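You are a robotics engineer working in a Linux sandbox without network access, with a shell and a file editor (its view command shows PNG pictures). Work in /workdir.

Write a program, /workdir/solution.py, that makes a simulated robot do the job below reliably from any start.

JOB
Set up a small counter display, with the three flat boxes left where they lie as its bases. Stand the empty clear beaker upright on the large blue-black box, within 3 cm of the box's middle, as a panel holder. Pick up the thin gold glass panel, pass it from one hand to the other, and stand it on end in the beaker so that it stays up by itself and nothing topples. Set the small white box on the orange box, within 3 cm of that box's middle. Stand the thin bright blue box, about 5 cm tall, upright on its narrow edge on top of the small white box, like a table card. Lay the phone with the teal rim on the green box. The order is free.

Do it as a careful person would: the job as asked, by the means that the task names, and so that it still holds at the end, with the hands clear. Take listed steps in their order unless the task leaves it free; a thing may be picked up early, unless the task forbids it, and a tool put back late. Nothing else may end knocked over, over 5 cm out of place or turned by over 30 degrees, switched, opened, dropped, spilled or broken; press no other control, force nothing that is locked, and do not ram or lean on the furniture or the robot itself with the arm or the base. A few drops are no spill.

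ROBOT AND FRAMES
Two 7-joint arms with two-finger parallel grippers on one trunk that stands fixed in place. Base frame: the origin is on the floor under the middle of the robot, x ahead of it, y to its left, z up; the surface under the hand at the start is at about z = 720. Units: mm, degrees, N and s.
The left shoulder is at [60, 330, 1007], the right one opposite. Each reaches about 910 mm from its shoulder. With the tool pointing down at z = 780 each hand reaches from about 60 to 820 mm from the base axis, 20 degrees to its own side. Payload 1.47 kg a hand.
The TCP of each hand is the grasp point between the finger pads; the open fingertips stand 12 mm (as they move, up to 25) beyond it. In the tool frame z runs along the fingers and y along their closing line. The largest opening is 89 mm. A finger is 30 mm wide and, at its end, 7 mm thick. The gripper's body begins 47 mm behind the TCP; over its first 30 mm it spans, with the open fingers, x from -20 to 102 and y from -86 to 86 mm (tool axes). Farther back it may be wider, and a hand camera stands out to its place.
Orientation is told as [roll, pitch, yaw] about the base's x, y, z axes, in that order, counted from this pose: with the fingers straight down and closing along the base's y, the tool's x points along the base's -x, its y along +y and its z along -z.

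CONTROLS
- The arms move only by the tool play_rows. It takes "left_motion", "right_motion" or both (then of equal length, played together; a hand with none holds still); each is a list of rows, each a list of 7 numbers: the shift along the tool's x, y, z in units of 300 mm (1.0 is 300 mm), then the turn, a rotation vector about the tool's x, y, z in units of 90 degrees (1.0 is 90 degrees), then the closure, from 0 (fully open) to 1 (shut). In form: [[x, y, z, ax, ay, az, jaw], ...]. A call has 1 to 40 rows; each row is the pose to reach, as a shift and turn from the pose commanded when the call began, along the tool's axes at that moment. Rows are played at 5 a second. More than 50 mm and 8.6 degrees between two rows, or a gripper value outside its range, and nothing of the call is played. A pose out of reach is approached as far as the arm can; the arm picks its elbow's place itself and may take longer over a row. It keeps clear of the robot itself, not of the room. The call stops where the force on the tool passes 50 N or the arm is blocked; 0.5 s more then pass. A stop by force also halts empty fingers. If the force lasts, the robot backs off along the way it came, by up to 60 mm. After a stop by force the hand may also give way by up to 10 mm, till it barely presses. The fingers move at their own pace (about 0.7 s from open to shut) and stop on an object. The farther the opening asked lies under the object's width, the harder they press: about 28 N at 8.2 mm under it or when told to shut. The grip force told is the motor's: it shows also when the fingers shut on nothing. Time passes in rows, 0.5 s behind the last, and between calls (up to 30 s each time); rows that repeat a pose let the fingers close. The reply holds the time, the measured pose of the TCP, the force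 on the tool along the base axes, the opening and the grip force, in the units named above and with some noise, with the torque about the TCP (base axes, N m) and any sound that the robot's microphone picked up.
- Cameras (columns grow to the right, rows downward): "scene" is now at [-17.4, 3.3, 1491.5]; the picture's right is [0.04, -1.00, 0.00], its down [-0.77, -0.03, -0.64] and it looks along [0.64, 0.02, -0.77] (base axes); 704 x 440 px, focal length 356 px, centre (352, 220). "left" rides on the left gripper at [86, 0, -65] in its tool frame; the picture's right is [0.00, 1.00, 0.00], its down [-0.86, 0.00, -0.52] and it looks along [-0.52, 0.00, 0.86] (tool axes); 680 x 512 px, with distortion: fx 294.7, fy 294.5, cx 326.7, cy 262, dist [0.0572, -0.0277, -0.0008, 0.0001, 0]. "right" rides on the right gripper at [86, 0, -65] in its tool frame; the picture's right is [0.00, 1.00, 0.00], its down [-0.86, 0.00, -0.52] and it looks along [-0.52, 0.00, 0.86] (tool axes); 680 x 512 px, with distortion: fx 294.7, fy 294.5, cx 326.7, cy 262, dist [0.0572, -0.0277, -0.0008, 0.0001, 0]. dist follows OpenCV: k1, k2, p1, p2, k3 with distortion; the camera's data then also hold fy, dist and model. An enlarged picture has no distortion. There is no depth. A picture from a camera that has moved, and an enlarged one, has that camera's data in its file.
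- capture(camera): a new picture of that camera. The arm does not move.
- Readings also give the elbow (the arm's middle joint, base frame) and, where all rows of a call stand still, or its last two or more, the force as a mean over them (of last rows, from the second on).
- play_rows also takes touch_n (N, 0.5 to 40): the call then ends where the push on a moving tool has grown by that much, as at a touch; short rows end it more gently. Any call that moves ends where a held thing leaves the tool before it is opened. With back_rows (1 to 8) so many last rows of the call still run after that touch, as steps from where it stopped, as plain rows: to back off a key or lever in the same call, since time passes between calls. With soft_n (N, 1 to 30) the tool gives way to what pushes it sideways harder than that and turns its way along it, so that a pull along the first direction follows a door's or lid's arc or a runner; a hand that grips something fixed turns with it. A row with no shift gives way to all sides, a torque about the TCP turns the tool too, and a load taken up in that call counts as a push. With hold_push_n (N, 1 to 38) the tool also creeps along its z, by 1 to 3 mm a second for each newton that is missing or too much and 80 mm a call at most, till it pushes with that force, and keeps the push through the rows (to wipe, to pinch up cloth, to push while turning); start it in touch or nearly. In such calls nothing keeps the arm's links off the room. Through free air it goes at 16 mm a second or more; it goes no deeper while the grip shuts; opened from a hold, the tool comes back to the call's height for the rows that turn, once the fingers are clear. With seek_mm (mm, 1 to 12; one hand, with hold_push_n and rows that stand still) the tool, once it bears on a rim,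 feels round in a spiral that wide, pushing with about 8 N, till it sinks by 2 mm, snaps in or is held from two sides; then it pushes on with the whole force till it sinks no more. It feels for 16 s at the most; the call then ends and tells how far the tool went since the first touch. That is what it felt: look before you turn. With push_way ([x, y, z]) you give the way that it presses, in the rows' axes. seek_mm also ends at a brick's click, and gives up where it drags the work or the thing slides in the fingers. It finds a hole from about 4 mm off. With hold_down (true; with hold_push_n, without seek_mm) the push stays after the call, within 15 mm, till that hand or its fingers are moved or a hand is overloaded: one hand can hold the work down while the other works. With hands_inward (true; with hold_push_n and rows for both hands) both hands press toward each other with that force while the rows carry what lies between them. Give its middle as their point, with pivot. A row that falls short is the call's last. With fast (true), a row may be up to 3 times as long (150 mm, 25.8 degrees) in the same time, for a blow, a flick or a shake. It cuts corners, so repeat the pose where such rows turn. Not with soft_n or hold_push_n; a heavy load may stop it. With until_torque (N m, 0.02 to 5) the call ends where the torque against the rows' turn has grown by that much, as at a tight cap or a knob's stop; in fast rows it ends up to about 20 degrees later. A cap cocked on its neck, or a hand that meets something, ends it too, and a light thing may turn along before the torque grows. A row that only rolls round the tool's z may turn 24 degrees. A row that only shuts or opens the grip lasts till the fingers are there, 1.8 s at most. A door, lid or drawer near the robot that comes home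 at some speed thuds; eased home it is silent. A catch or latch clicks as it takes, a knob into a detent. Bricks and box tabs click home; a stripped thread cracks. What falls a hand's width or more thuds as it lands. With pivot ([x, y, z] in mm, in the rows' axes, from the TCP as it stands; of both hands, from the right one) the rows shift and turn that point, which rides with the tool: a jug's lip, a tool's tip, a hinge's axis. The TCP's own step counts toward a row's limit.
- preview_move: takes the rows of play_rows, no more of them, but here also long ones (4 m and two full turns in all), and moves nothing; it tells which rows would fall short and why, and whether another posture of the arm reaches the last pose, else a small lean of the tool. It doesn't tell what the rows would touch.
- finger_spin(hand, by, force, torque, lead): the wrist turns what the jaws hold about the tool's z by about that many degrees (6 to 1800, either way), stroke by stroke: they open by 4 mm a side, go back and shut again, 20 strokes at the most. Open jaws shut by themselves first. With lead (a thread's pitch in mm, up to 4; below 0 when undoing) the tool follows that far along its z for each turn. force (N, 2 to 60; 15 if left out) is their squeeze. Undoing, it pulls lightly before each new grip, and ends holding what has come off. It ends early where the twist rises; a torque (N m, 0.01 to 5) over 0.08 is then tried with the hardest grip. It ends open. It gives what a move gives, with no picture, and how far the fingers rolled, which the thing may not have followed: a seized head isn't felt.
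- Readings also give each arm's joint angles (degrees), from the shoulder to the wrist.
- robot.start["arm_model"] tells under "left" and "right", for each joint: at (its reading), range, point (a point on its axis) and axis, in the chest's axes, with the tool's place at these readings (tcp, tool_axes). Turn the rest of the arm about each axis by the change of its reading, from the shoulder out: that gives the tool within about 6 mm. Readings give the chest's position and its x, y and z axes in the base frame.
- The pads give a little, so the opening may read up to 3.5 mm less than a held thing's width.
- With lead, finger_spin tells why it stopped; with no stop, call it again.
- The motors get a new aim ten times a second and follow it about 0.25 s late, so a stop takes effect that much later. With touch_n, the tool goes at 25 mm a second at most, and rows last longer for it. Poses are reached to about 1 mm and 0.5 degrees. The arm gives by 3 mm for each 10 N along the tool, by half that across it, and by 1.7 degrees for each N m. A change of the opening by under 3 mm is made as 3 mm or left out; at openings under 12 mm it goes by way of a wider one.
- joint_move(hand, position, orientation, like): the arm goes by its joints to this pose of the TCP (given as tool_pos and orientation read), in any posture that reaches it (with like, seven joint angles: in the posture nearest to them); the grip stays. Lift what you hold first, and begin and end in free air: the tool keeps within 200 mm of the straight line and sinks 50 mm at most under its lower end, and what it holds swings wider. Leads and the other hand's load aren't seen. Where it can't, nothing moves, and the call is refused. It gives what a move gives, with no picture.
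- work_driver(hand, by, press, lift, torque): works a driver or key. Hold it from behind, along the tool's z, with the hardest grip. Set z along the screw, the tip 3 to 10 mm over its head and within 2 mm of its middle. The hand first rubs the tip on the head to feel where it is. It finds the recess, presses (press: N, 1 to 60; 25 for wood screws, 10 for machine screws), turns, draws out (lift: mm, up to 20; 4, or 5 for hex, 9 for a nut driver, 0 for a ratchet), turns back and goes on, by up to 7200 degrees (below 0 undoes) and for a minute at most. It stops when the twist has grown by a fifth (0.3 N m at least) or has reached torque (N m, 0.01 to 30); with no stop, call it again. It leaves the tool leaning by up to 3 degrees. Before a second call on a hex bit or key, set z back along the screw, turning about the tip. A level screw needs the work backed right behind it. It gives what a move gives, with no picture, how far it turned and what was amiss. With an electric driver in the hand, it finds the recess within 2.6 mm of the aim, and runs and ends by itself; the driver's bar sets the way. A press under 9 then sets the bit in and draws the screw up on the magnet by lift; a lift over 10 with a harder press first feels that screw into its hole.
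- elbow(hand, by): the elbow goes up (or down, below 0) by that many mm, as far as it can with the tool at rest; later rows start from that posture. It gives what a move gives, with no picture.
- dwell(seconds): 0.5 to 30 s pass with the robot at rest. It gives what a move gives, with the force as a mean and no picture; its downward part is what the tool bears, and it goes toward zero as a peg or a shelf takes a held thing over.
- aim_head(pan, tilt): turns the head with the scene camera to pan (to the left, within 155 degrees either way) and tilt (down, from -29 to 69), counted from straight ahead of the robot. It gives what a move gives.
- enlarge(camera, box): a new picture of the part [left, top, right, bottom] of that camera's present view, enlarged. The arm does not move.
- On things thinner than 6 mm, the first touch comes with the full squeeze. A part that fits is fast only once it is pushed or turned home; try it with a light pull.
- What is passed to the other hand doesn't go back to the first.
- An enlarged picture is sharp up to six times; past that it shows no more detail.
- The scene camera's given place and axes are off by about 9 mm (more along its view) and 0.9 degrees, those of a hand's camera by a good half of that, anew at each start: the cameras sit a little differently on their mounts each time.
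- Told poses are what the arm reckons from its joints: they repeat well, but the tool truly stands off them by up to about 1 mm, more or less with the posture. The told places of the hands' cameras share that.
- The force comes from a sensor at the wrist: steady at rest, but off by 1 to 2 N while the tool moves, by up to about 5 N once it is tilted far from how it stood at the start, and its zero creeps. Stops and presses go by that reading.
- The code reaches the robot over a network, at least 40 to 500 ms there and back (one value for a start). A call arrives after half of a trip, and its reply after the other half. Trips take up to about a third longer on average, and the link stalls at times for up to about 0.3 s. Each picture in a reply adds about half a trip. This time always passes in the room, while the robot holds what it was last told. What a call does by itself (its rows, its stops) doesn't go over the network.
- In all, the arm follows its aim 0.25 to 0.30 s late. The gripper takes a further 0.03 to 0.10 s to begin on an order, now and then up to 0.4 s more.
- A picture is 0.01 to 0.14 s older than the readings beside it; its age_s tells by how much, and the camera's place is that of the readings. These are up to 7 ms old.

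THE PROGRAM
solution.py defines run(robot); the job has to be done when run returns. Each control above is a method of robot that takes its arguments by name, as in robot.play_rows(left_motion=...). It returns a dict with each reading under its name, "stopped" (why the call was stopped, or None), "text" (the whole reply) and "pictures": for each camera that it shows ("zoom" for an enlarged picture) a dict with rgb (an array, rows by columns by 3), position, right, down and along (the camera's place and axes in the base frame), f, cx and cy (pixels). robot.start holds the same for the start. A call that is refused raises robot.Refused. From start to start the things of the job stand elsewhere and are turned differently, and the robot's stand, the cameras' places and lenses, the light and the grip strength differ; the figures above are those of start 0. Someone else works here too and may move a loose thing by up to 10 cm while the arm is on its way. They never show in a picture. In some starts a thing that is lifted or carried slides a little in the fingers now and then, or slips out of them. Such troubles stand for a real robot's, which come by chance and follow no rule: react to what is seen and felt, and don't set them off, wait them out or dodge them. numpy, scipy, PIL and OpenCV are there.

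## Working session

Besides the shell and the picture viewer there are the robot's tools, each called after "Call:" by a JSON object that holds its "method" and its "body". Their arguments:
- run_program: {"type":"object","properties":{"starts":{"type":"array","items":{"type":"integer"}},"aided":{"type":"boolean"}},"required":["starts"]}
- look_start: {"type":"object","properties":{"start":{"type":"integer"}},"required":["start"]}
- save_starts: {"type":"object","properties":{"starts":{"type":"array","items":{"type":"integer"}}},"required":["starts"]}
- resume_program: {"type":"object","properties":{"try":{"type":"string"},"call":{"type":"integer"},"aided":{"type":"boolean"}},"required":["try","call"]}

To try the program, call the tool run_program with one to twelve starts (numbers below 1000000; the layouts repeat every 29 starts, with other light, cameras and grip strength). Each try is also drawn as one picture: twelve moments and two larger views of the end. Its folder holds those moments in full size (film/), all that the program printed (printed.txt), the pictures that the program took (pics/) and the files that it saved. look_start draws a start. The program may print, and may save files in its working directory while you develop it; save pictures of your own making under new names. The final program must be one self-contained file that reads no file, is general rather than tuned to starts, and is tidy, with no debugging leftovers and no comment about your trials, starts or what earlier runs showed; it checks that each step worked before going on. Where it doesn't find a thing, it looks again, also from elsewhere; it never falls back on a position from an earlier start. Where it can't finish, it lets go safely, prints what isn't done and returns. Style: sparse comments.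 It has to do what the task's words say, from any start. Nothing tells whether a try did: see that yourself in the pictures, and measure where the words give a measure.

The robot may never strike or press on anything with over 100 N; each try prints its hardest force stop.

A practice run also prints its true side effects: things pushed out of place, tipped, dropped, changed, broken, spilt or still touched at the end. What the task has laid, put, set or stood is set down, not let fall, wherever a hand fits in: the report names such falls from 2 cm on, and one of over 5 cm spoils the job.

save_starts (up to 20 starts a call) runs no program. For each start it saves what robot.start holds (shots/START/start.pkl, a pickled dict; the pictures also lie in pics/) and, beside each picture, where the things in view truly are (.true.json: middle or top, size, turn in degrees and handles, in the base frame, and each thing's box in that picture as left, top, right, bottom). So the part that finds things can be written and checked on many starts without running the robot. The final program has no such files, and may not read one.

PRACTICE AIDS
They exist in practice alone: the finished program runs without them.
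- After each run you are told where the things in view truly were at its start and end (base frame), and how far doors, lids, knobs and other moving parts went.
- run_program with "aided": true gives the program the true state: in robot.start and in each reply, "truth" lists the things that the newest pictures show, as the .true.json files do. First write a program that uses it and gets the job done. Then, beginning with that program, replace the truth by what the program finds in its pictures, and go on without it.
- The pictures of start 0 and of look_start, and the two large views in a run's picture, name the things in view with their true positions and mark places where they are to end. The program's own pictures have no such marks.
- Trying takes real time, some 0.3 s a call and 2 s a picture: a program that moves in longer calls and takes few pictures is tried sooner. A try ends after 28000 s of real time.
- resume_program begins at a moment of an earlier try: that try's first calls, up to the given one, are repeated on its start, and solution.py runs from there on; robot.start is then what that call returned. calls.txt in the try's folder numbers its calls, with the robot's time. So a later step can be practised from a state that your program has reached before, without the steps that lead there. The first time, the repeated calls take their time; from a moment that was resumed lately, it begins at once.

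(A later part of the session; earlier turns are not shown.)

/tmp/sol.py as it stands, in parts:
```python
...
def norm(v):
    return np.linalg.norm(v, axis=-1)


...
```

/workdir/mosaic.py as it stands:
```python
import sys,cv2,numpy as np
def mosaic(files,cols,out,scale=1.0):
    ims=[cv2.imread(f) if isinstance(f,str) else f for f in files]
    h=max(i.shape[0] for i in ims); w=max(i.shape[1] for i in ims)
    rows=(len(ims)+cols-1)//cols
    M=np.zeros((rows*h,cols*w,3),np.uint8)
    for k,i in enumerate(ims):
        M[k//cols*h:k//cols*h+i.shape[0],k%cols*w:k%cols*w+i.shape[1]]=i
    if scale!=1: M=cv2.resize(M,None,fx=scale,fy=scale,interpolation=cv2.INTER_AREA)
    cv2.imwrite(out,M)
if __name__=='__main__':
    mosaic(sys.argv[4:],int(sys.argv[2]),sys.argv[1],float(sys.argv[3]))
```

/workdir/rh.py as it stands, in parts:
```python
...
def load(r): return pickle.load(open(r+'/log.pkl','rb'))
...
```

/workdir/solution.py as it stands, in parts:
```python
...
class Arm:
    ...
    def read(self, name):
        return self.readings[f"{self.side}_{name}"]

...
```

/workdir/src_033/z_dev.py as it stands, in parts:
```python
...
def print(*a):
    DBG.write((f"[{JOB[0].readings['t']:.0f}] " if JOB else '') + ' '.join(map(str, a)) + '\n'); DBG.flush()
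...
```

Call:
{"method": "run_program", "body": {"starts": [253,254,255,256,257,258,259,260,261,262,263,264]}}

```text
start 253: the program ran to its end; ended at 452 s after 228 calls; force stops 0; side effects: none; picture: runs/033_start253/film.png
truly, at the start (base frame, mm): clear water beaker middle [440.0, -150.0, 778.0], turned 90.0 degrees; screen box middle [361.0, 18.0, 737.0], turned -169.0 degrees; gold glass back middle [680.0, -50.0, 816.0], turned 90.0 degrees; wipes box middle [498.0, 249.0, 733.0], turned -67.0 degrees; back cover box middle [348.0, 265.0, 732.0], turned -169.0 degrees; blue flux box middle [533.0, 335.0, 745.0], turned 126.0 degrees; teal phone middle [700.0, 185.0, 724.0], turned -91.0 degrees; battery box middle [455.0, -295.0, 731.0], turned -111.0 degrees; cotton bud pot middle [680.0, -50.0, 767.0], turned 90.0 degrees; black circuit board middle [650.0, -165.0, 721.0], turned 82.0 degrees; gold phone middle [655.0, -300.0, 723.0], turned -180.0 degrees
truly, at the end (base frame, mm): clear water beaker middle [361.0, 18.0, 813.0], turned 102.0 degrees; screen box middle [361.0, 18.0, 737.0], turned -169.0 degrees; gold glass back middle [362.0, 18.0, 857.0], turned -6.0 degrees; wipes box middle [346.0, 265.0, 758.0], turned 11.0 degrees; back cover box middle [348.0, 265.0, 732.0], turned -169.0 degrees; blue flux box middle [346.0, 266.0, 796.0], turned 101.0 degrees; teal phone middle [455.0, -295.0, 746.0], turned 69.0 degrees; battery box middle [455.0, -295.0, 731.0], turned -111.0 degrees; red phone middle [450.0, 600.0, 724.0], turned 90.0 degrees; charge key middle [616.0, -575.0, 742.0], slid to -0.0 (shut 0.0, open 2.0); battery charger middle [655.0, -530.0, 732.0], turned -90.0 degrees
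truly, parts that move: charge key slides from 0 (shut) to 2 (open) mm: -0 at the start, -0 to -0 on the way, -0 at the end; new phone battery pull tab turns from -9 (shut) to 180 (open) degrees: -9 at the start, -9 to -9 on the way, -9 at the end; ports drawer slides from 0 (shut) to 105 (open) mm: 0 at the start, 0 to 0 on the way, 0 at the end; brackets drawer slides from 0 (shut) to 105 (open) mm: 0 at the start, 0 to 0 on the way, 0 at the end; new phone battery lead turns from -10 (shut) to 170 (open) degrees: -0.1 at the start, -0.1 to -0.1 on the way, -0.1 at the end; alcohol pump dish slides from 0 (shut) to 4 (open) mm: -0 at the start, -0 to -0 on the way, -0 at the end; flat phone battery lead turns from -10 (shut) to 170 (open) degrees: -0.1 at the start, -0.1 to -0.1 on the way, -0.1 at the end; old phone battery pull tab turns from -9 (shut) to 180 (open) degrees: -9 at the start, -9 to -9 on the way, -9 at the end
Setback: a finger met something on its way around the phone
Setback: the phone slipped out of the left hand
Setback: the white box slipped out of the right hand

start 254: the program ran to its end; ended at 275 s after 138 calls; force stops 0; side effects: none; picture: runs/033_start254/film.png
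truly, at the start (base frame, mm): clear water beaker middle [490.0, -150.0, 778.0], turned 90.0 degrees; screen box middle [561.0, -21.0, 737.0], turned 105.0 degrees; gold glass back middle [730.0, -50.0, 816.0], turned 90.0 degrees; wipes box middle [729.0, 211.0, 733.0], turned 119.0 degrees; back cover box middle [457.0, 284.0, 732.0], turned -133.0 degrees; blue flux box middle [711.0, 305.0, 745.0], turned 178.0 degrees; teal phone middle [645.0, 249.0, 724.0], turned -1.0 degrees; battery box middle [437.0, -342.0, 731.0], turned -80.0 degrees
truly, at the end (base frame, mm): clear water beaker middle [561.0, -22.0, 813.0], turned 103.0 degrees; screen box middle [561.0, -21.0, 737.0], turned 105.0 degrees; gold glass back middle [562.0, -22.0, 857.0], turned -31.0 degrees; wipes box middle [458.0, 284.0, 758.0], turned 47.0 degrees; back cover box middle [457.0, 284.0, 732.0], turned -133.0 degrees; blue flux box middle [459.0, 283.0, 796.0], turned 47.0 degrees; teal phone middle [439.0, -344.0, 746.0], turned -125.0 degrees; battery box middle [437.0, -342.0, 731.0], turned -80.0 degrees; red phone middle [500.0, 600.0, 724.0], turned 90.0 degrees; charge key middle [666.0, -575.0, 742.0], slid to -0.0 (shut 0.0, open 2.0)
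truly, parts that move: charge key slides from 0 (shut) to 2 (open) mm: -0 at the start, -0 to -0 on the way, -0 at the end; new phone battery pull tab turns from -9 (shut) to 180 (open) degrees: -9 at the start, -9 to -9 on the way, -9 at the end; ports drawer slides from 0 (shut) to 105 (open) mm: 0 at the start, 0 to 0 on the way, 0 at the end; brackets drawer slides from 0 (shut) to 105 (open) mm: 0 at the start, 0 to 0 on the way, 0 at the end; new phone battery lead turns from -10 (shut) to 170 (open) degrees: -0.1 at the start, -0.1 to -0.1 on the way, -0.1 at the end; alcohol pump dish slides from 0 (shut) to 4 (open) mm: -0 at the start, -0 to -0 on the way, -0 at the end; flat phone battery lead turns from -10 (shut) to 170 (open) degrees: -0.1 at the start, -0.1 to -0.1 on the way, -0.1 at the end; scrap drawer slides from 0 (shut) to 105 (open) mm: 0 at the start, 0 to 0 on the way, 0 at the end

start 255: the program ran to its end; ended at 349 s after 182 calls; force stops 0; side effects: none; picture: runs/033_start255/film.png
truly, at the start (base frame, mm): clear water beaker middle [390.0, -200.0, 778.0], turned 90.0 degrees; screen box middle [331.0, -16.0, 737.0], turned -172.0 degrees; gold glass back middle [630.0, -100.0, 816.0], turned 90.0 degrees; wipes box middle [563.0, 210.0, 733.0], turned 32.0 degrees; back cover box middle [414.0, 280.0, 732.0], turned -177.0 degrees; blue flux box middle [551.0, 339.0, 745.0], turned -71.0 degrees; teal phone middle [680.0, 59.0, 724.0], turned -175.0 degrees; battery box middle [406.0, -394.0, 731.0], turned 153.0 degrees; new phone battery pull tab middle [733.0, 240.0, 722.0], turned to -9.0 degrees (shut -9.0, open 180.0); new phone battery middle [732.0, 280.0, 722.0], turned -180.0 degrees
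truly, at the end (base frame, mm): clear water beaker middle [333.0, -18.0, 813.0], turned 98.0 degrees; screen box middle [331.0, -16.0, 737.0], turned -173.0 degrees; gold glass back middle [334.0, -18.0, 857.0], turned -12.0 degrees; wipes box middle [412.0, 280.0, 758.0], turned 93.0 degrees; back cover box middle [414.0, 280.0, 732.0], turned -177.0 degrees; blue flux box middle [411.0, 280.0, 796.0], turned -87.0 degrees; teal phone middle [408.0, -394.0, 746.0], turned -27.0 degrees; battery box middle [406.0, -394.0, 731.0], turned 153.0 degrees; red phone middle [400.0, 550.0, 724.0], turned 90.0 degrees; charge key middle [566.0, -625.0, 742.0], slid to -0.0 (shut 0.0, open 2.0); battery charger middle [605.0, -580.0, 732.0], turned -90.0 degrees; blue circuit board middle [590.0, 610.0, 721.0], turned 102.0 degrees; gold phone middle [605.0, -350.0, 723.0], turned -180.0 degrees
truly, parts that move: new phone battery pull tab turns from -9 (shut) to 180 (open) degrees: -9 at the start, -9 to -9 on the way, -9 at the end; charge key slides from 0 (shut) to 2 (open) mm: -0 at the start, -0 to -0 on the way, -0 at the end; ports drawer slides from 0 (shut) to 105 (open) mm: 0 at the start, 0 to 0 on the way, 0 at the end; brackets drawer slides from 0 (shut) to 105 (open) mm: 0 at the start, 0 to 0 on the way, 0 at the end; scrap drawer slides from 0 (shut) to 105 (open) mm: 0 at the start, 0 to 0 on the way, 0 at the end; new phone battery lead turns from -10 (shut) to 170 (open) degrees: -0.1 at the start, -0.1 to -0.1 on the way, -0.1 at the end; cameras drawer slides from 0 (shut) to 105 (open) mm: 0 at the start, 0 to 0 on the way, 0 at the end; alcohol pump dish slides from 0 (shut) to 4 (open) mm: -0 at the start, -0 to -0 on the way, -0 at the end
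Setback: the blue box slipped out of the left hand

start 256: the program ran to its end; ended at 304 s after 138 calls; force stops 0; side effects: none; picture: runs/033_start256/film.png
truly, at the start (base frame, mm): clear water beaker middle [490.0, -150.0, 778.0], turned 90.0 degrees; screen box middle [421.0, 67.0, 737.0], turned -38.0 degrees; gold glass back middle [730.0, -50.0, 816.0], turned 90.0 degrees; wipes box middle [602.0, 182.0, 733.0], turned -30.0 degrees; back cover box middle [413.0, 310.0, 732.0], turned 26.0 degrees; blue flux box middle [686.0, 332.0, 745.0], turned -73.0 degrees; teal phone middle [782.0, 185.0, 724.0], turned -19.0 degrees; battery box middle [439.0, -332.0, 731.0], turned -86.0 degrees
truly, at the end (base frame, mm): clear water beaker middle [422.0, 69.0, 813.0], turned 157.0 degrees; screen box middle [421.0, 67.0, 737.0], turned -38.0 degrees; gold glass back middle [423.0, 70.0, 857.0], turned 84.0 degrees; wipes box middle [412.0, 311.0, 758.0], turned -64.0 degrees; back cover box middle [413.0, 310.0, 732.0], turned 26.0 degrees; blue flux box middle [413.0, 311.0, 796.0], turned -64.0 degrees; teal phone middle [437.0, -336.0, 746.0], turned 167.0 degrees; battery box middle [439.0, -332.0, 731.0], turned -86.0 degrees; red phone middle [500.0, 600.0, 724.0], turned 90.0 degrees; charge key middle [666.0, -575.0, 742.0], slid to -0.0 (shut 0.0, open 2.0)
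truly, parts that move: charge key slides from 0 (shut) to 2 (open) mm: -0 at the start, -0 to -0 on the way, -0 at the end; new phone battery pull tab turns from -9 (shut) to 180 (open) degrees: -9 at the start, -9 to -9 on the way, -9 at the end; ports drawer slides from 0 (shut) to 105 (open) mm: 0 at the start, 0 to 0 on the way, 0 at the end; brackets drawer slides from 0 (shut) to 105 (open) mm: 0 at the start, 0 to 0 on the way, 0 at the end; new phone battery lead turns from -10 (shut) to 170 (open) degrees: -0.1 at the start, -0.1 to -0.1 on the way, -0.1 at the end; alcohol pump dish slides from 0 (shut) to 4 (open) mm: -0 at the start, -0 to -0 on the way, -0 at the end; flat phone battery lead turns from -10 (shut) to 170 (open) degrees: -0.1 at the start, -0.1 to -0.1 on the way, -0.1 at the end; scrap drawer slides from 0 (shut) to 105 (open) mm: 0 at the start, 0 to 0 on the way, 0 at the end

start 257: the program ran to its end; ended at 288 s after 139 calls; force stops 0; side effects: none; picture: runs/033_start257/film.png
truly, at the start (base frame, mm): clear water beaker middle [490.0, -150.0, 778.0], turned 90.0 degrees; screen box middle [441.0, 108.0, 737.0], turned -88.0 degrees; gold glass back middle [730.0, -50.0, 816.0], turned 90.0 degrees; wipes box middle [749.0, 208.0, 733.0], turned 64.0 degrees; back cover box middle [484.0, 275.0, 732.0], turned -56.0 degrees; blue flux box middle [693.0, 363.0, 745.0], turned 115.0 degrees; teal phone middle [624.0, 61.0, 724.0], turned 11.0 degrees; battery box middle [475.0, -258.0, 731.0], turned 80.0 degrees
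truly, at the end (base frame, mm): clear water beaker middle [439.0, 105.0, 813.0], turned 2.0 degrees; screen box middle [441.0, 108.0, 737.0], turned -88.0 degrees; gold glass back middle [439.0, 105.0, 857.0], turned 141.0 degrees; wipes box middle [483.0, 276.0, 758.0], turned 124.0 degrees; back cover box middle [484.0, 275.0, 732.0], turned -56.0 degrees; blue flux box middle [483.0, 274.0, 796.0], turned 34.0 degrees; teal phone middle [474.0, -260.0, 746.0], turned 81.0 degrees; battery box middle [475.0, -258.0, 731.0], turned 80.0 degrees; red phone middle [500.0, 600.0, 724.0], turned 90.0 degrees; charge key middle [666.0, -575.0, 742.0], slid to -0.0 (shut 0.0, open 2.0)
truly, parts that move: charge key slides from 0 (shut) to 2 (open) mm: -0 at the start, -0 to -0 on the way, -0 at the end; new phone battery pull tab turns from -9 (shut) to 180 (open) degrees: -9 at the start, -9 to -9 on the way, -9 at the end; ports drawer slides from 0 (shut) to 105 (open) mm: 0 at the start, 0 to 0 on the way, 0 at the end; brackets drawer slides from 0 (shut) to 105 (open) mm: 0 at the start, 0 to 0 on the way, 0 at the end; new phone battery lead turns from -10 (shut) to 170 (open) degrees: -0.1 at the start, -0.1 to -0.1 on the way, -0.1 at the end; alcohol pump dish slides from 0 (shut) to 4 (open) mm: -0 at the start, -0 to -0 on the way, -0 at the end; flat phone battery lead turns from -10 (shut) to 170 (open) degrees: -0.1 at the start, -0.1 to -0.1 on the way, -0.1 at the end; scrap drawer slides from 0 (shut) to 105 (open) mm: 0 at the start, 0 to 0 on the way, 0 at the end

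start 258: the program ran to its end; ended at 344 s after 177 calls; force stops 0; side effects: none; picture: runs/033_start258/film.png
truly, at the start (base frame, mm): clear water beaker middle [540.0, -150.0, 778.0], turned 90.0 degrees; screen box middle [484.0, 6.0, 737.0], turned 135.0 degrees; gold glass back middle [780.0, -50.0, 816.0], turned 90.0 degrees; wipes box middle [720.0, 127.0, 733.0], turned -169.0 degrees; back cover box middle [510.0, 264.0, 732.0], turned 39.0 degrees; blue flux box middle [681.0, 335.0, 745.0], turned -84.0 degrees; teal phone middle [642.0, 59.0, 724.0], turned 1.0 degrees; battery box middle [540.0, -394.0, 731.0], turned 57.0 degrees
truly, at the end (base frame, mm): clear water beaker middle [486.0, 7.0, 813.0], turned 45.0 degrees; screen box middle [484.0, 6.0, 737.0], turned 135.0 degrees; gold glass back middle [485.0, 7.0, 857.0], turned 66.0 degrees; wipes box middle [509.0, 265.0, 758.0], turned 39.0 degrees; back cover box middle [510.0, 264.0, 732.0], turned 39.0 degrees; blue flux box middle [509.0, 264.0, 796.0], turned -142.0 degrees; teal phone middle [539.0, -396.0, 746.0], turned -123.0 degrees; battery box middle [540.0, -394.0, 731.0], turned 57.0 degrees; red phone middle [550.0, 600.0, 724.0], turned 90.0 degrees
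truly, parts that move: new phone battery pull tab turns from -9 (shut) to 180 (open) degrees: -9 at the start, -9 to -9 on the way, -9 at the end; ports drawer slides from 0 (shut) to 105 (open) mm: 0 at the start, 0 to 0 on the way, 0 at the end; charge key slides from 0 (shut) to 2 (open) mm: -0 at the start, -0 to -0 on the way, -0 at the end; alcohol pump dish slides from 0 (shut) to 4 (open) mm: -0 at the start, -0 to -0 on the way, -0 at the end; swivel cap turns from 0 (shut) to 360 (open) degrees: 0 at the start, 0 to 0 on the way, 0 at the end; brackets drawer slides from 0 (shut) to 105 (open) mm: 0 at the start, 0 to 0 on the way, 0 at the end; scrap drawer slides from 0 (shut) to 105 (open) mm: 0 at the start, 0 to 0 on the way, 0 at the end; cameras drawer slides from 0 (shut) to 105 (open) mm: 0 at the start, 0 to 0 on the way, 0 at the end
Setback: the phone is no longer between the fingers

start 259: the program ran to its end; ended at 312 s after 152 calls; force stops 0; side effects: none; picture: runs/033_start259/film.png
truly, at the start (base frame, mm): clear water beaker middle [540.0, -200.0, 778.0], turned 90.0 degrees; screen box middle [504.0, -7.0, 737.0], turned -14.0 degrees; gold glass back middle [780.0, -100.0, 816.0], turned 90.0 degrees; wipes box middle [773.0, 187.0, 733.0], turned 9.0 degrees; back cover box middle [495.0, 222.0, 732.0], turned -23.0 degrees; blue flux box middle [669.0, 323.0, 745.0], turned -47.0 degrees; teal phone middle [639.0, 73.0, 724.0], turned -11.0 degrees; battery box middle [495.0, -420.0, 731.0], turned 65.0 degrees
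truly, at the end (base frame, mm): clear water beaker middle [505.0, -5.0, 813.0], turned 120.0 degrees; screen box middle [504.0, -7.0, 737.0], turned -14.0 degrees; gold glass back middle [506.0, -6.0, 857.0], turned -45.0 degrees; wipes box middle [496.0, 224.0, 758.0], turned -113.0 degrees; back cover box middle [495.0, 222.0, 732.0], turned -23.0 degrees; blue flux box middle [497.0, 223.0, 796.0], turned -112.0 degrees; teal phone middle [496.0, -420.0, 746.0], turned 65.0 degrees; battery box middle [495.0, -420.0, 731.0], turned 65.0 degrees; red phone middle [550.0, 550.0, 724.0], turned 90.0 degrees
truly, parts that move: new phone battery pull tab turns from -9 (shut) to 180 (open) degrees: -9 at the start, -9 to -9 on the way, -9 at the end; ports drawer slides from 0 (shut) to 105 (open) mm: 0 at the start, 0 to 0 on the way, 0 at the end; brackets drawer slides from 0 (shut) to 105 (open) mm: 0 at the start, 0 to 0 on the way, 0 at the end; alcohol pump dish slides from 0 (shut) to 4 (open) mm: -0 at the start, -0 to -0 on the way, -0 at the end; charge key slides from 0 (shut) to 2 (open) mm: -0 at the start, -0 to -0 on the way, -0 at the end; new phone battery lead turns from -10 (shut) to 170 (open) degrees: -0.1 at the start, -0.1 to -0.1 on the way, -0.1 at the end; old phone battery pull tab turns from -9 (shut) to 180 (open) degrees: -9 at the start, -9 to -9 on the way, -9 at the end; scrap drawer slides from 0 (shut) to 105 (open) mm: 0 at the start, 0 to 0 on the way, 0 at the end

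start 260: the program ran to its end; ended at 351 s after 165 calls; force stops 0; side effects: none; picture: runs/033_start260/film.png
truly, at the start (base frame, mm): clear water beaker middle [490.0, -200.0, 778.0], turned 90.0 degrees; screen box middle [479.0, -58.0, 737.0], turned 97.0 degrees; gold glass back middle [730.0, -100.0, 816.0], turned 90.0 degrees; wipes box middle [650.0, 190.0, 733.0], turned 90.0 degrees; back cover box middle [513.0, 217.0, 732.0], turned -97.0 degrees; blue flux box middle [658.0, 345.0, 745.0], turned 108.0 degrees; teal phone middle [756.0, 67.0, 724.0], turned 148.0 degrees; battery box middle [492.0, -353.0, 731.0], turned 109.0 degrees
truly, at the end (base frame, mm): clear water beaker middle [478.0, -56.0, 813.0], turned 15.0 degrees; screen box middle [479.0, -58.0, 737.0], turned 97.0 degrees; gold glass back middle [478.0, -57.0, 857.0], turned -83.0 degrees; wipes box middle [514.0, 218.0, 758.0], turned 83.0 degrees; back cover box middle [513.0, 217.0, 732.0], turned -97.0 degrees; blue flux box middle [514.0, 218.0, 796.0], turned 83.0 degrees; teal phone middle [492.0, -352.0, 746.0], turned 64.0 degrees; battery box middle [492.0, -353.0, 731.0], turned 109.0 degrees; red phone middle [500.0, 550.0, 724.0], turned 90.0 degrees
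truly, parts that move: new phone battery pull tab turns from -9 (shut) to 180 (open) degrees: -9 at the start, -9 to -9 on the way, -9 at the end; ports drawer slides from 0 (shut) to 105 (open) mm: 0 at the start, 0 to 0 on the way, 0 at the end; brackets drawer slides from 0 (shut) to 105 (open) mm: 0 at the start, 0 to 0 on the way, 0 at the end; scrap drawer slides from 0 (shut) to 105 (open) mm: 0 at the start, 0 to 0 on the way, 0 at the end; new phone battery lead turns from -10 (shut) to 170 (open) degrees: -0.1 at the start, -0.1 to -0.1 on the way, -0.1 at the end; alcohol pump dish slides from 0 (shut) to 4 (open) mm: -0 at the start, -0 to -0 on the way, -0 at the end; cameras drawer slides from 0 (shut) to 105 (open) mm: 0 at the start, 0 to 0 on the way, 0 at the end; trays drawer slides from 0 (shut) to 105 (open) mm: 0 at the start, 0 to 0 on the way, 0 at the end

start 261: the program ran to its end; ended at 298 s after 153 calls; force stops 0; side effects: none; picture: runs/033_start261/film.png
truly, at the start (base frame, mm): clear water beaker middle [490.0, -150.0, 778.0], turned 90.0 degrees; screen box middle [503.0, 10.0, 737.0], turned -29.0 degrees; gold glass back middle [730.0, -50.0, 816.0], turned 90.0 degrees; wipes box middle [650.0, 269.0, 733.0], turned -74.0 degrees; back cover box middle [433.0, 334.0, 732.0], turned 25.0 degrees; blue flux box middle [604.0, 388.0, 745.0], turned -52.0 degrees; teal phone middle [735.0, 63.0, 724.0], turned -99.0 degrees; battery box middle [514.0, -360.0, 731.0], turned 20.0 degrees
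truly, at the end (base frame, mm): clear water beaker middle [505.0, 10.0, 813.0], turned 106.0 degrees; screen box middle [503.0, 10.0, 737.0], turned -29.0 degrees; gold glass back middle [507.0, 9.0, 857.0], turned -42.0 degrees; wipes box middle [433.0, 333.0, 758.0], turned -65.0 degrees; back cover box middle [433.0, 334.0, 732.0], turned 25.0 degrees; blue flux box middle [432.0, 334.0, 796.0], turned -65.0 degrees; teal phone middle [516.0, -361.0, 746.0], turned -160.0 degrees; battery box middle [514.0, -360.0, 731.0], turned 20.0 degrees; red phone middle [500.0, 600.0, 724.0], turned 90.0 degrees; charge key middle [666.0, -575.0, 742.0], slid to -0.0 (shut 0.0, open 2.0)
truly, parts that move: charge key slides from 0 (shut) to 2 (open) mm: -0 at the start, -0 to -0 on the way, -0 at the end; new phone battery pull tab turns from -9 (shut) to 180 (open) degrees: -9 at the start, -9 to -9 on the way, -9 at the end; ports drawer slides from 0 (shut) to 105 (open) mm: 0 at the start, 0 to 0 on the way, 0 at the end; brackets drawer slides from 0 (shut) to 105 (open) mm: 0 at the start, 0 to 0 on the way, 0 at the end; new phone battery lead turns from -10 (shut) to 170 (open) degrees: -0.1 at the start, -0.1 to -0.1 on the way, -0.1 at the end; alcohol pump dish slides from 0 (shut) to 4 (open) mm: -0 at the start, -0 to -0 on the way, -0 at the end; flat phone battery lead turns from -10 (shut) to 170 (open) degrees: -0.1 at the start, -0.1 to -0.1 on the way, -0.1 at the end; scrap drawer slides from 0 (shut) to 105 (open) mm: 0 at the start, 0 to 0 on the way, 0 at the end

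start 262: the program ran to its end; ended at 276 s after 142 calls; force stops 0; side effects: none; picture: runs/033_start262/film.png
truly, at the start (base frame, mm): clear water beaker middle [490.0, -100.0, 778.0], turned 90.0 degrees; screen box middle [427.0, 106.0, 737.0], turned -126.0 degrees; gold glass back middle [730.0, 0.0, 816.0], turned 90.0 degrees; wipes box middle [693.0, 253.0, 733.0], turned -42.0 degrees; back cover box middle [548.0, 354.0, 732.0], turned -168.0 degrees; blue flux box middle [752.0, 438.0, 745.0], turned -22.0 degrees; teal phone middle [701.0, 114.0, 724.0], turned -76.0 degrees; battery box middle [475.0, -327.0, 731.0], turned -143.0 degrees
truly, at the end (base frame, mm): clear water beaker middle [428.0, 108.0, 813.0], turned 144.0 degrees; screen box middle [427.0, 106.0, 737.0], turned -126.0 degrees; gold glass back middle [427.0, 108.0, 857.0], turned -154.0 degrees; wipes box middle [548.0, 355.0, 758.0], turned 12.0 degrees; back cover box middle [548.0, 354.0, 732.0], turned -168.0 degrees; blue flux box middle [549.0, 356.0, 796.0], turned 11.0 degrees; teal phone middle [473.0, -326.0, 746.0], turned 37.0 degrees; battery box middle [475.0, -327.0, 731.0], turned -143.0 degrees; red phone middle [500.0, 650.0, 724.0], turned 90.0 degrees; charge key middle [666.0, -525.0, 742.0], slid to -0.0 (shut 0.0, open 2.0)
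truly, parts that move: charge key slides from 0 (shut) to 2 (open) mm: -0 at the start, -0 to -0 on the way, -0 at the end; new phone battery pull tab turns from -9 (shut) to 180 (open) degrees: -9 at the start, -9 to -9 on the way, -9 at the end; ports drawer slides from 0 (shut) to 105 (open) mm: 0 at the start, 0 to 0 on the way, 0 at the end; new phone battery lead turns from -10 (shut) to 170 (open) degrees: -0.1 at the start, -0.1 to -0.1 on the way, -0.1 at the end; alcohol pump dish slides from 0 (shut) to 4 (open) mm: -0 at the start, -0 to -0 on the way, -0 at the end; flat phone battery lead turns from -10 (shut) to 170 (open) degrees: -0.1 at the start, -0.1 to -0.1 on the way, -0.1 at the end; brackets drawer slides from 0 (shut) to 105 (open) mm: 0 at the start, 0 to 0 on the way, 0 at the end; scrap drawer slides from 0 (shut) to 105 (open) mm: 0 at the start, 0 to 0 on the way, 0 at the end

start 263: the program ran to its end; ended at 286 s after 137 calls; force stops 0; side effects: none; picture: runs/033_start263/film.png
truly, at the start (base frame, mm): clear water beaker middle [540.0, -150.0, 778.0], turned 90.0 degrees; screen box middle [506.0, 92.0, 737.0], turned -5.0 degrees; gold glass back middle [780.0, -50.0, 816.0], turned 90.0 degrees; wipes box middle [703.0, 278.0, 733.0], turned 86.0 degrees; back cover box middle [466.0, 325.0, 732.0], turned -9.0 degrees; blue flux box middle [694.0, 353.0, 745.0], turned 140.0 degrees; teal phone middle [734.0, 124.0, 724.0], turned -70.0 degrees; battery box middle [484.0, -303.0, 731.0], turned -132.0 degrees
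truly, at the end (base frame, mm): clear water beaker middle [506.0, 93.0, 813.0], turned 85.0 degrees; screen box middle [506.0, 92.0, 737.0], turned -5.0 degrees; gold glass back middle [506.0, 92.0, 857.0], turned -87.0 degrees; wipes box middle [464.0, 325.0, 758.0], turned 171.0 degrees; back cover box middle [466.0, 325.0, 732.0], turned -9.0 degrees; blue flux box middle [465.0, 325.0, 796.0], turned 82.0 degrees; teal phone middle [482.0, -306.0, 746.0], turned -132.0 degrees; battery box middle [484.0, -303.0, 731.0], turned -132.0 degrees; red phone middle [550.0, 600.0, 724.0], turned 90.0 degrees
truly, parts that move: new phone battery pull tab turns from -9 (shut) to 180 (open) degrees: -9 at the start, -9 to -9 on the way, -9 at the end; ports drawer slides from 0 (shut) to 105 (open) mm: 0 at the start, 0 to 0 on the way, 0 at the end; charge key slides from 0 (shut) to 2 (open) mm: -0 at the start, -0 to -0 on the way, -0 at the end; alcohol pump dish slides from 0 (shut) to 4 (open) mm: -0 at the start, -0 to -0 on the way, -0 at the end; flat phone battery lead turns from -10 (shut) to 170 (open) degrees: -0.1 at the start, -0.1 to -0.1 on the way, -0.1 at the end; brackets drawer slides from 0 (shut) to 105 (open) mm: 0 at the start, 0 to 0 on the way, 0 at the end; scrap drawer slides from 0 (shut) to 105 (open) mm: 0 at the start, 0 to 0 on the way, 0 at the end; new phone battery lead turns from -10 (shut) to 170 (open) degrees: -0.1 at the start, -0.1 to -0.1 on the way, -0.1 at the end

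start 264: the program ran to its end; ended at 474 s after 211 calls; force stops 0; side effects: none; picture: runs/033_start264/film.png
truly, at the start (base frame, mm): clear water beaker middle [390.0, -200.0, 778.0], turned 90.0 degrees; screen box middle [315.0, 63.0, 737.0], turned -15.0 degrees; gold glass back middle [630.0, -100.0, 816.0], turned 90.0 degrees; wipes box middle [574.0, 235.0, 733.0], turned 143.0 degrees; back cover box middle [395.0, 284.0, 732.0], turned 145.0 degrees; blue flux box middle [623.0, 334.0, 745.0], turned 104.0 degrees; teal phone middle [684.0, 136.0, 724.0], turned 178.0 degrees; battery box middle [436.0, -374.0, 731.0], turned -124.0 degrees; cotton bud pot middle [630.0, -100.0, 767.0], turned 90.0 degrees
truly, at the end (base frame, mm): clear water beaker middle [311.0, 62.0, 813.0], turned -76.0 degrees; screen box middle [315.0, 63.0, 737.0], turned -15.0 degrees; gold glass back middle [312.0, 62.0, 857.0], turned -176.0 degrees; wipes box middle [394.0, 284.0, 758.0], turned 145.0 degrees; back cover box middle [395.0, 284.0, 732.0], turned 145.0 degrees; blue flux box middle [395.0, 282.0, 796.0], turned 55.0 degrees; teal phone middle [436.0, -375.0, 746.0], turned -154.0 degrees; battery box middle [436.0, -374.0, 731.0], turned -124.0 degrees; red phone middle [400.0, 550.0, 724.0], turned 90.0 degrees; charge key middle [566.0, -625.0, 742.0], slid to -0.0 (shut 0.0, open 2.0); battery charger middle [605.0, -580.0, 732.0], turned -90.0 degrees; blue circuit board middle [590.0, 610.0, 721.0], turned 102.0 degrees; gold phone middle [605.0, -350.0, 723.0], turned -180.0 degrees
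truly, parts that move: charge key slides from 0 (shut) to 2 (open) mm: -0 at the start, -0 to -0 on the way, -0 at the end; new phone battery pull tab turns from -9 (shut) to 180 (open) degrees: -9 at the start, -9 to -9 on the way, -9 at the end; ports drawer slides from 0 (shut) to 105 (open) mm: 0 at the start, 0 to 0 on the way, 0 at the end; brackets drawer slides from 0 (shut) to 105 (open) mm: 0 at the start, 0 to 0 on the way, 0 at the end; scrap drawer slides from 0 (shut) to 105 (open) mm: 0 at the start, 0 to 0 on the way, 0 at the end; new phone battery lead turns from -10 (shut) to 170 (open) degrees: -0.1 at the start, -0.1 to -0.1 on the way, -0.1 at the end; cameras drawer slides from 0 (shut) to 105 (open) mm: 0 at the start, 0 to 0 on the way, 0 at the end; alcohol pump dish slides from 0 (shut) to 4 (open) mm: -0 at the start, -0 to -0 on the way, -0 at the end
Setback: the panel slipped out of the right hand
```

View /workdir/runs/033_start264/film.png

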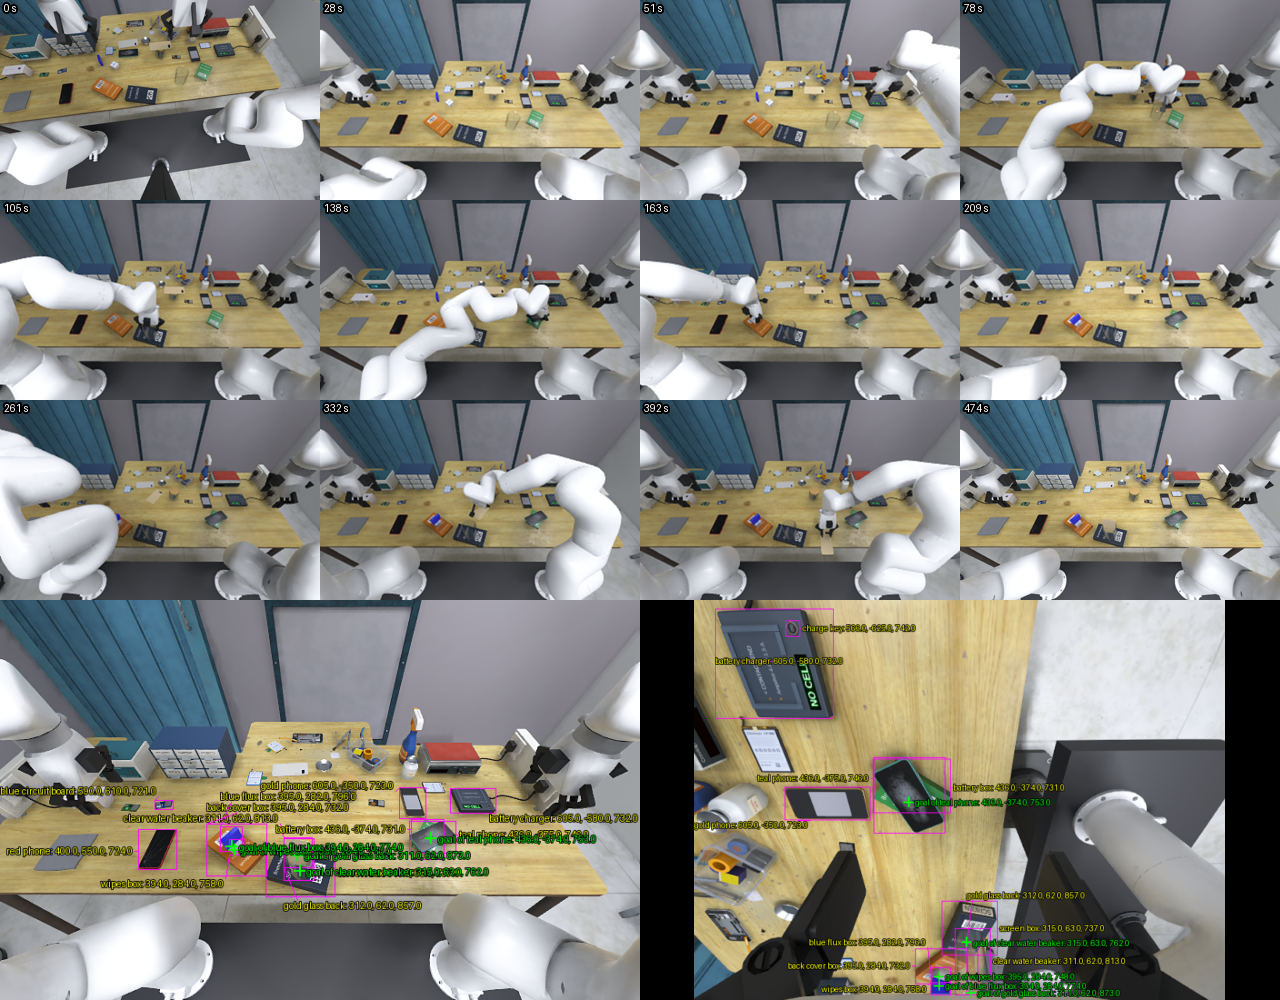

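View /workdir/runs/033_start253/film.png

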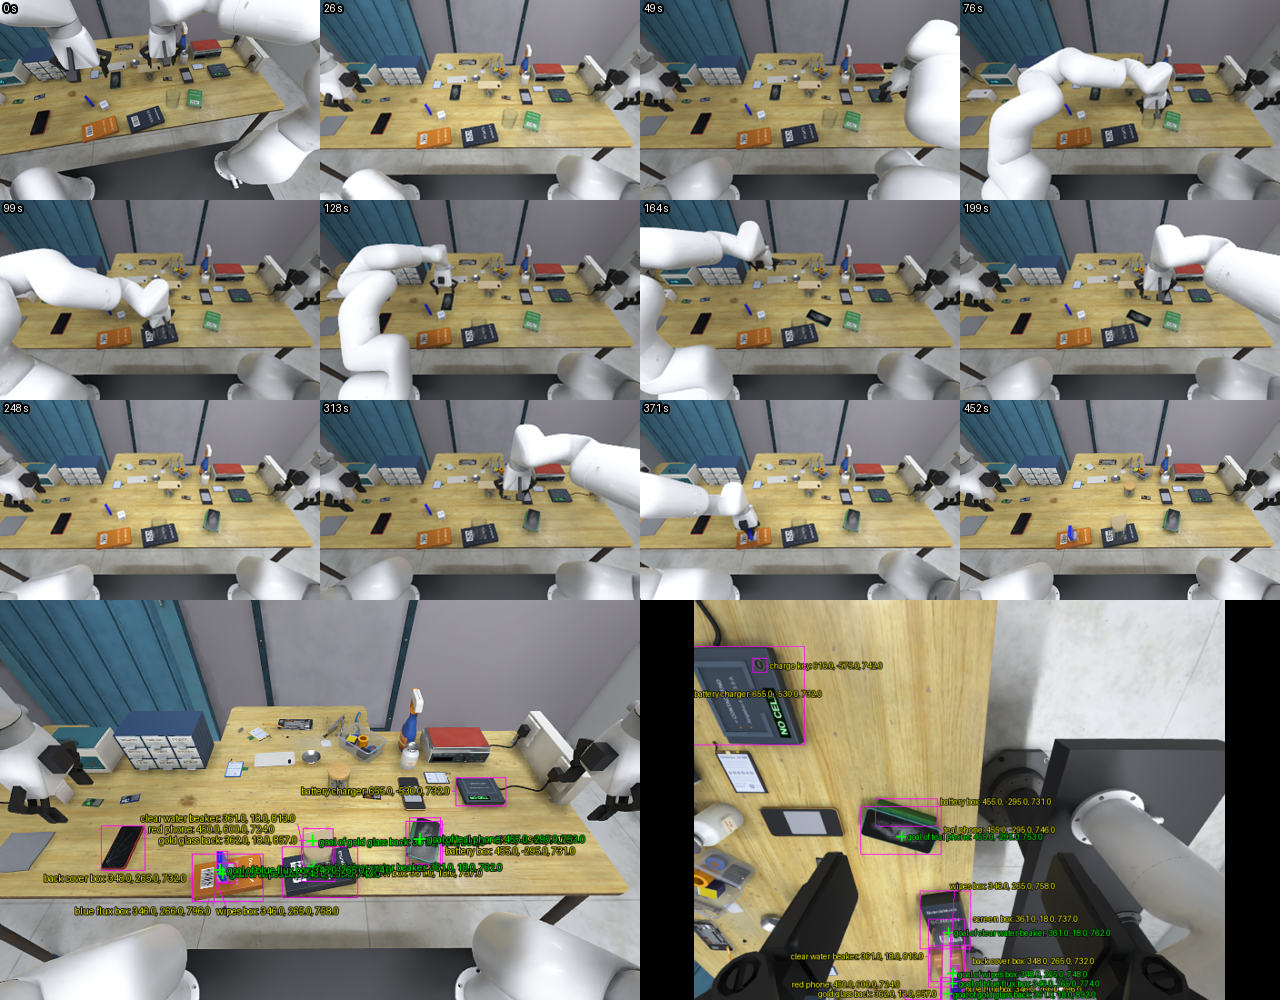

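```bash
cd /workdir; cat > t_hand.py <<'E'
"""Handover pictures (a zoom followed at once by both hand cameras, hands close together) and end views of runs."""
import sys,glob,json,numpy as np,cv2
from mosaic import mosaic
H,E=[],[]
for r in sys.argv[1:]:
    fs=sorted(glob.glob(f'runs/{r}/pics/*.png')); cams=[f.split('_')[-1][:-4] for f in fs]; pos=[np.array(json.load(open(f[:-3]+'json'))['position']) for f in fs]
    ks=[k for k in range(3,len(fs)-2) if cams[k:k+3]==['zoom','left','right'] and np.linalg.norm(pos[k+1]-pos[k+2])<600]
    print(r,[fs[k].split('/')[-1] for k in ks])
    for k in ks[-1:]:
        im=cv2.imread(fs[k]); cv2.putText(im,r[-3:],(8,40),0,1.3,(255,0,255),3); H.append(im)
    z=[f for f,c in zip(fs,cams) if c=='zoom'][-2]
    im=cv2.imread(z); cv2.putText(im,r[-3:],(8,40),0,1.3,(255,0,255),3); E.append(im)
mosaic(H,4,'v/h.png',0.5); mosaic(E,3,'v/e.png',0.7)
E
python3 t_hand.py $(ls runs | grep ^033_)
```

```text
033_start253 ['239_zoom.png']
033_start254 ['141_zoom.png']
033_start255 ['156_zoom.png']
033_start256 ['114_zoom.png']
033_start257 ['139_zoom.png']
033_start258 ['132_zoom.png']
033_start259 ['147_zoom.png', '156_zoom.png']
033_start260 ['115_zoom.png']
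033_start261 ['115_zoom.png']
033_start262 ['116_zoom.png']
033_start263 ['139_zoom.png']
033_start264 ['222_zoom.png']
```

View /workdir/v/h.png

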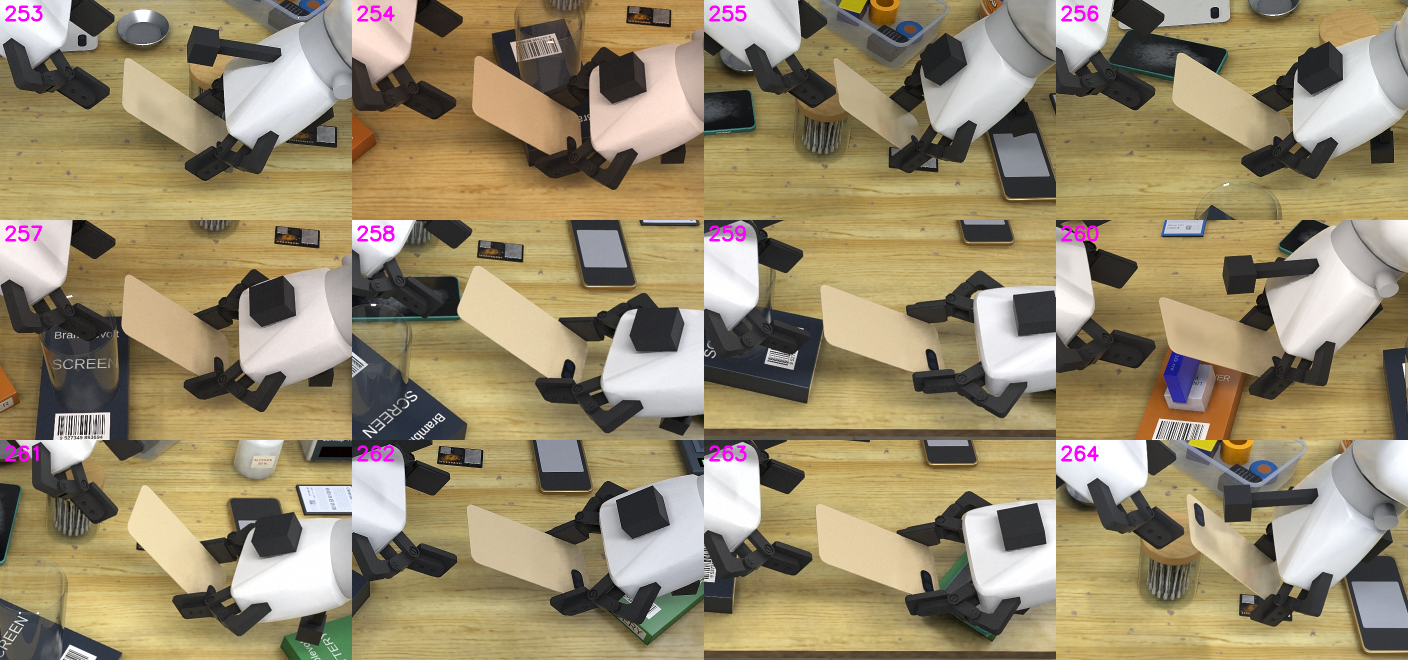

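View /workdir/v/e.png

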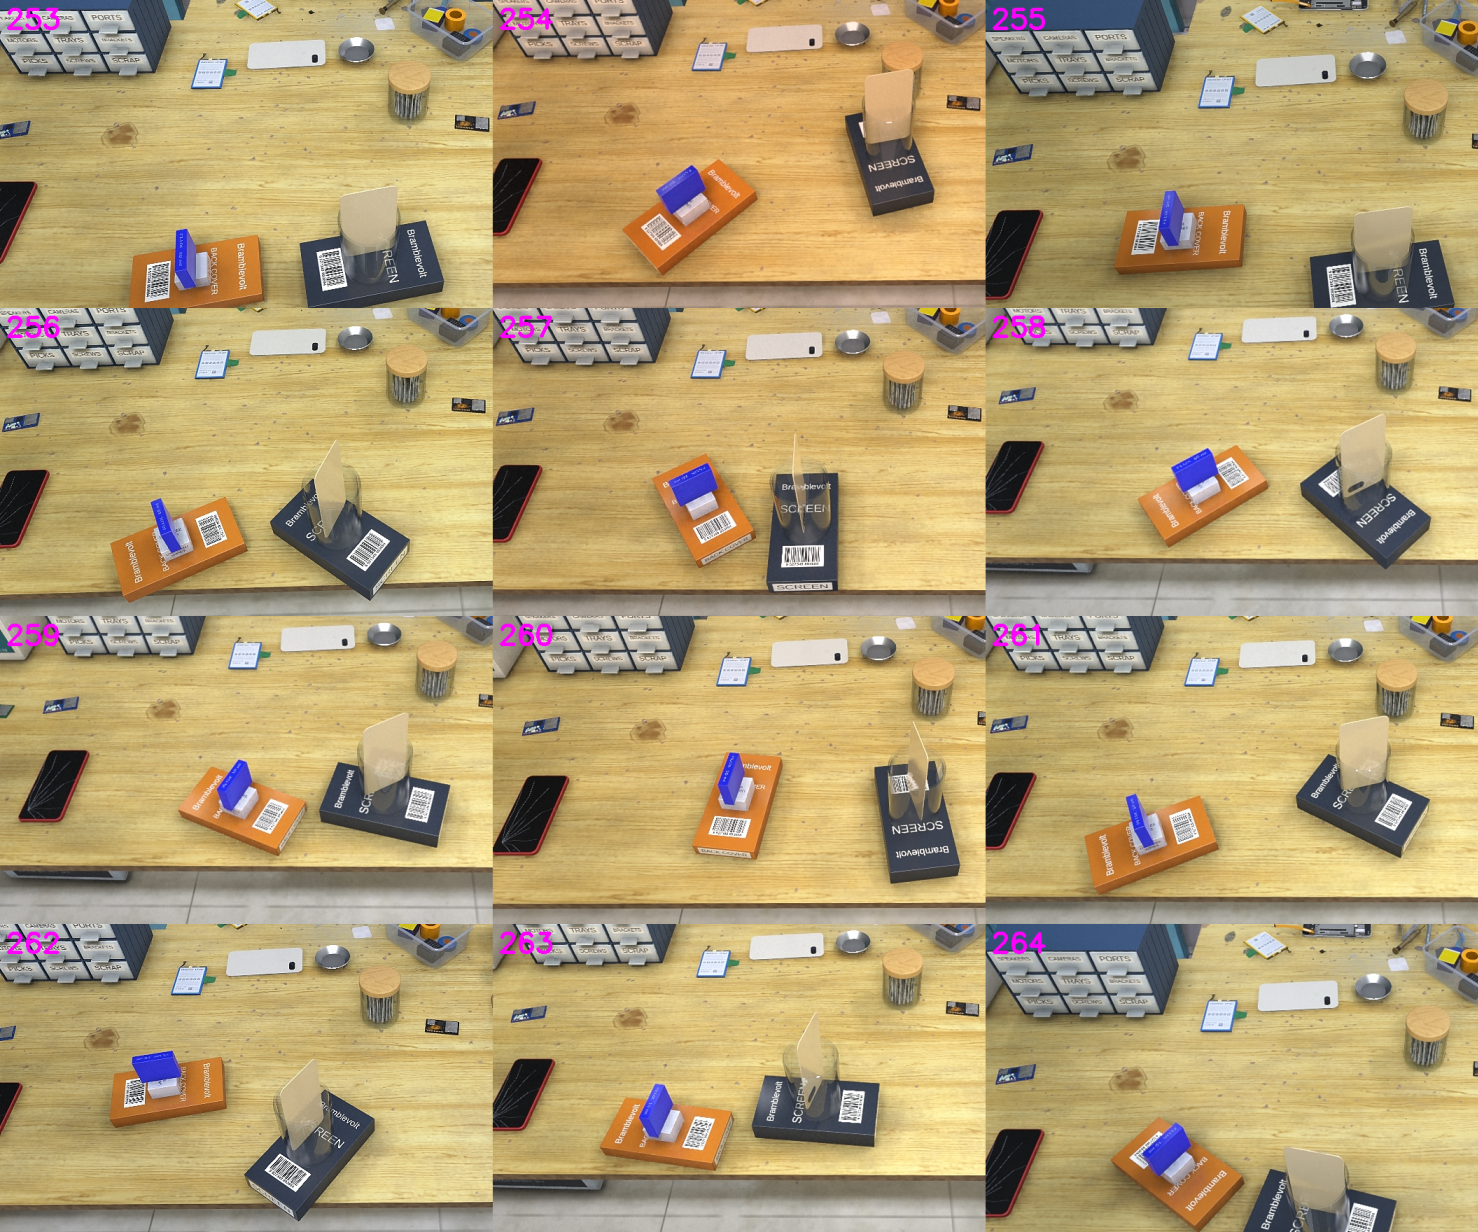

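```bash
cd /workdir && md5sum solution.py final_033.py && python3 -c "import ast;ast.parse(open('solution.py').read());print('ok')" && grep -nE "open\(|pickle|truth|imwrite|np\.load|\.save\(" solution.py | head
```

```text
deb9da655d83967217507b6a4874a186  solution.py
deb9da655d83967217507b6a4874a186  final_033.py
ok
```

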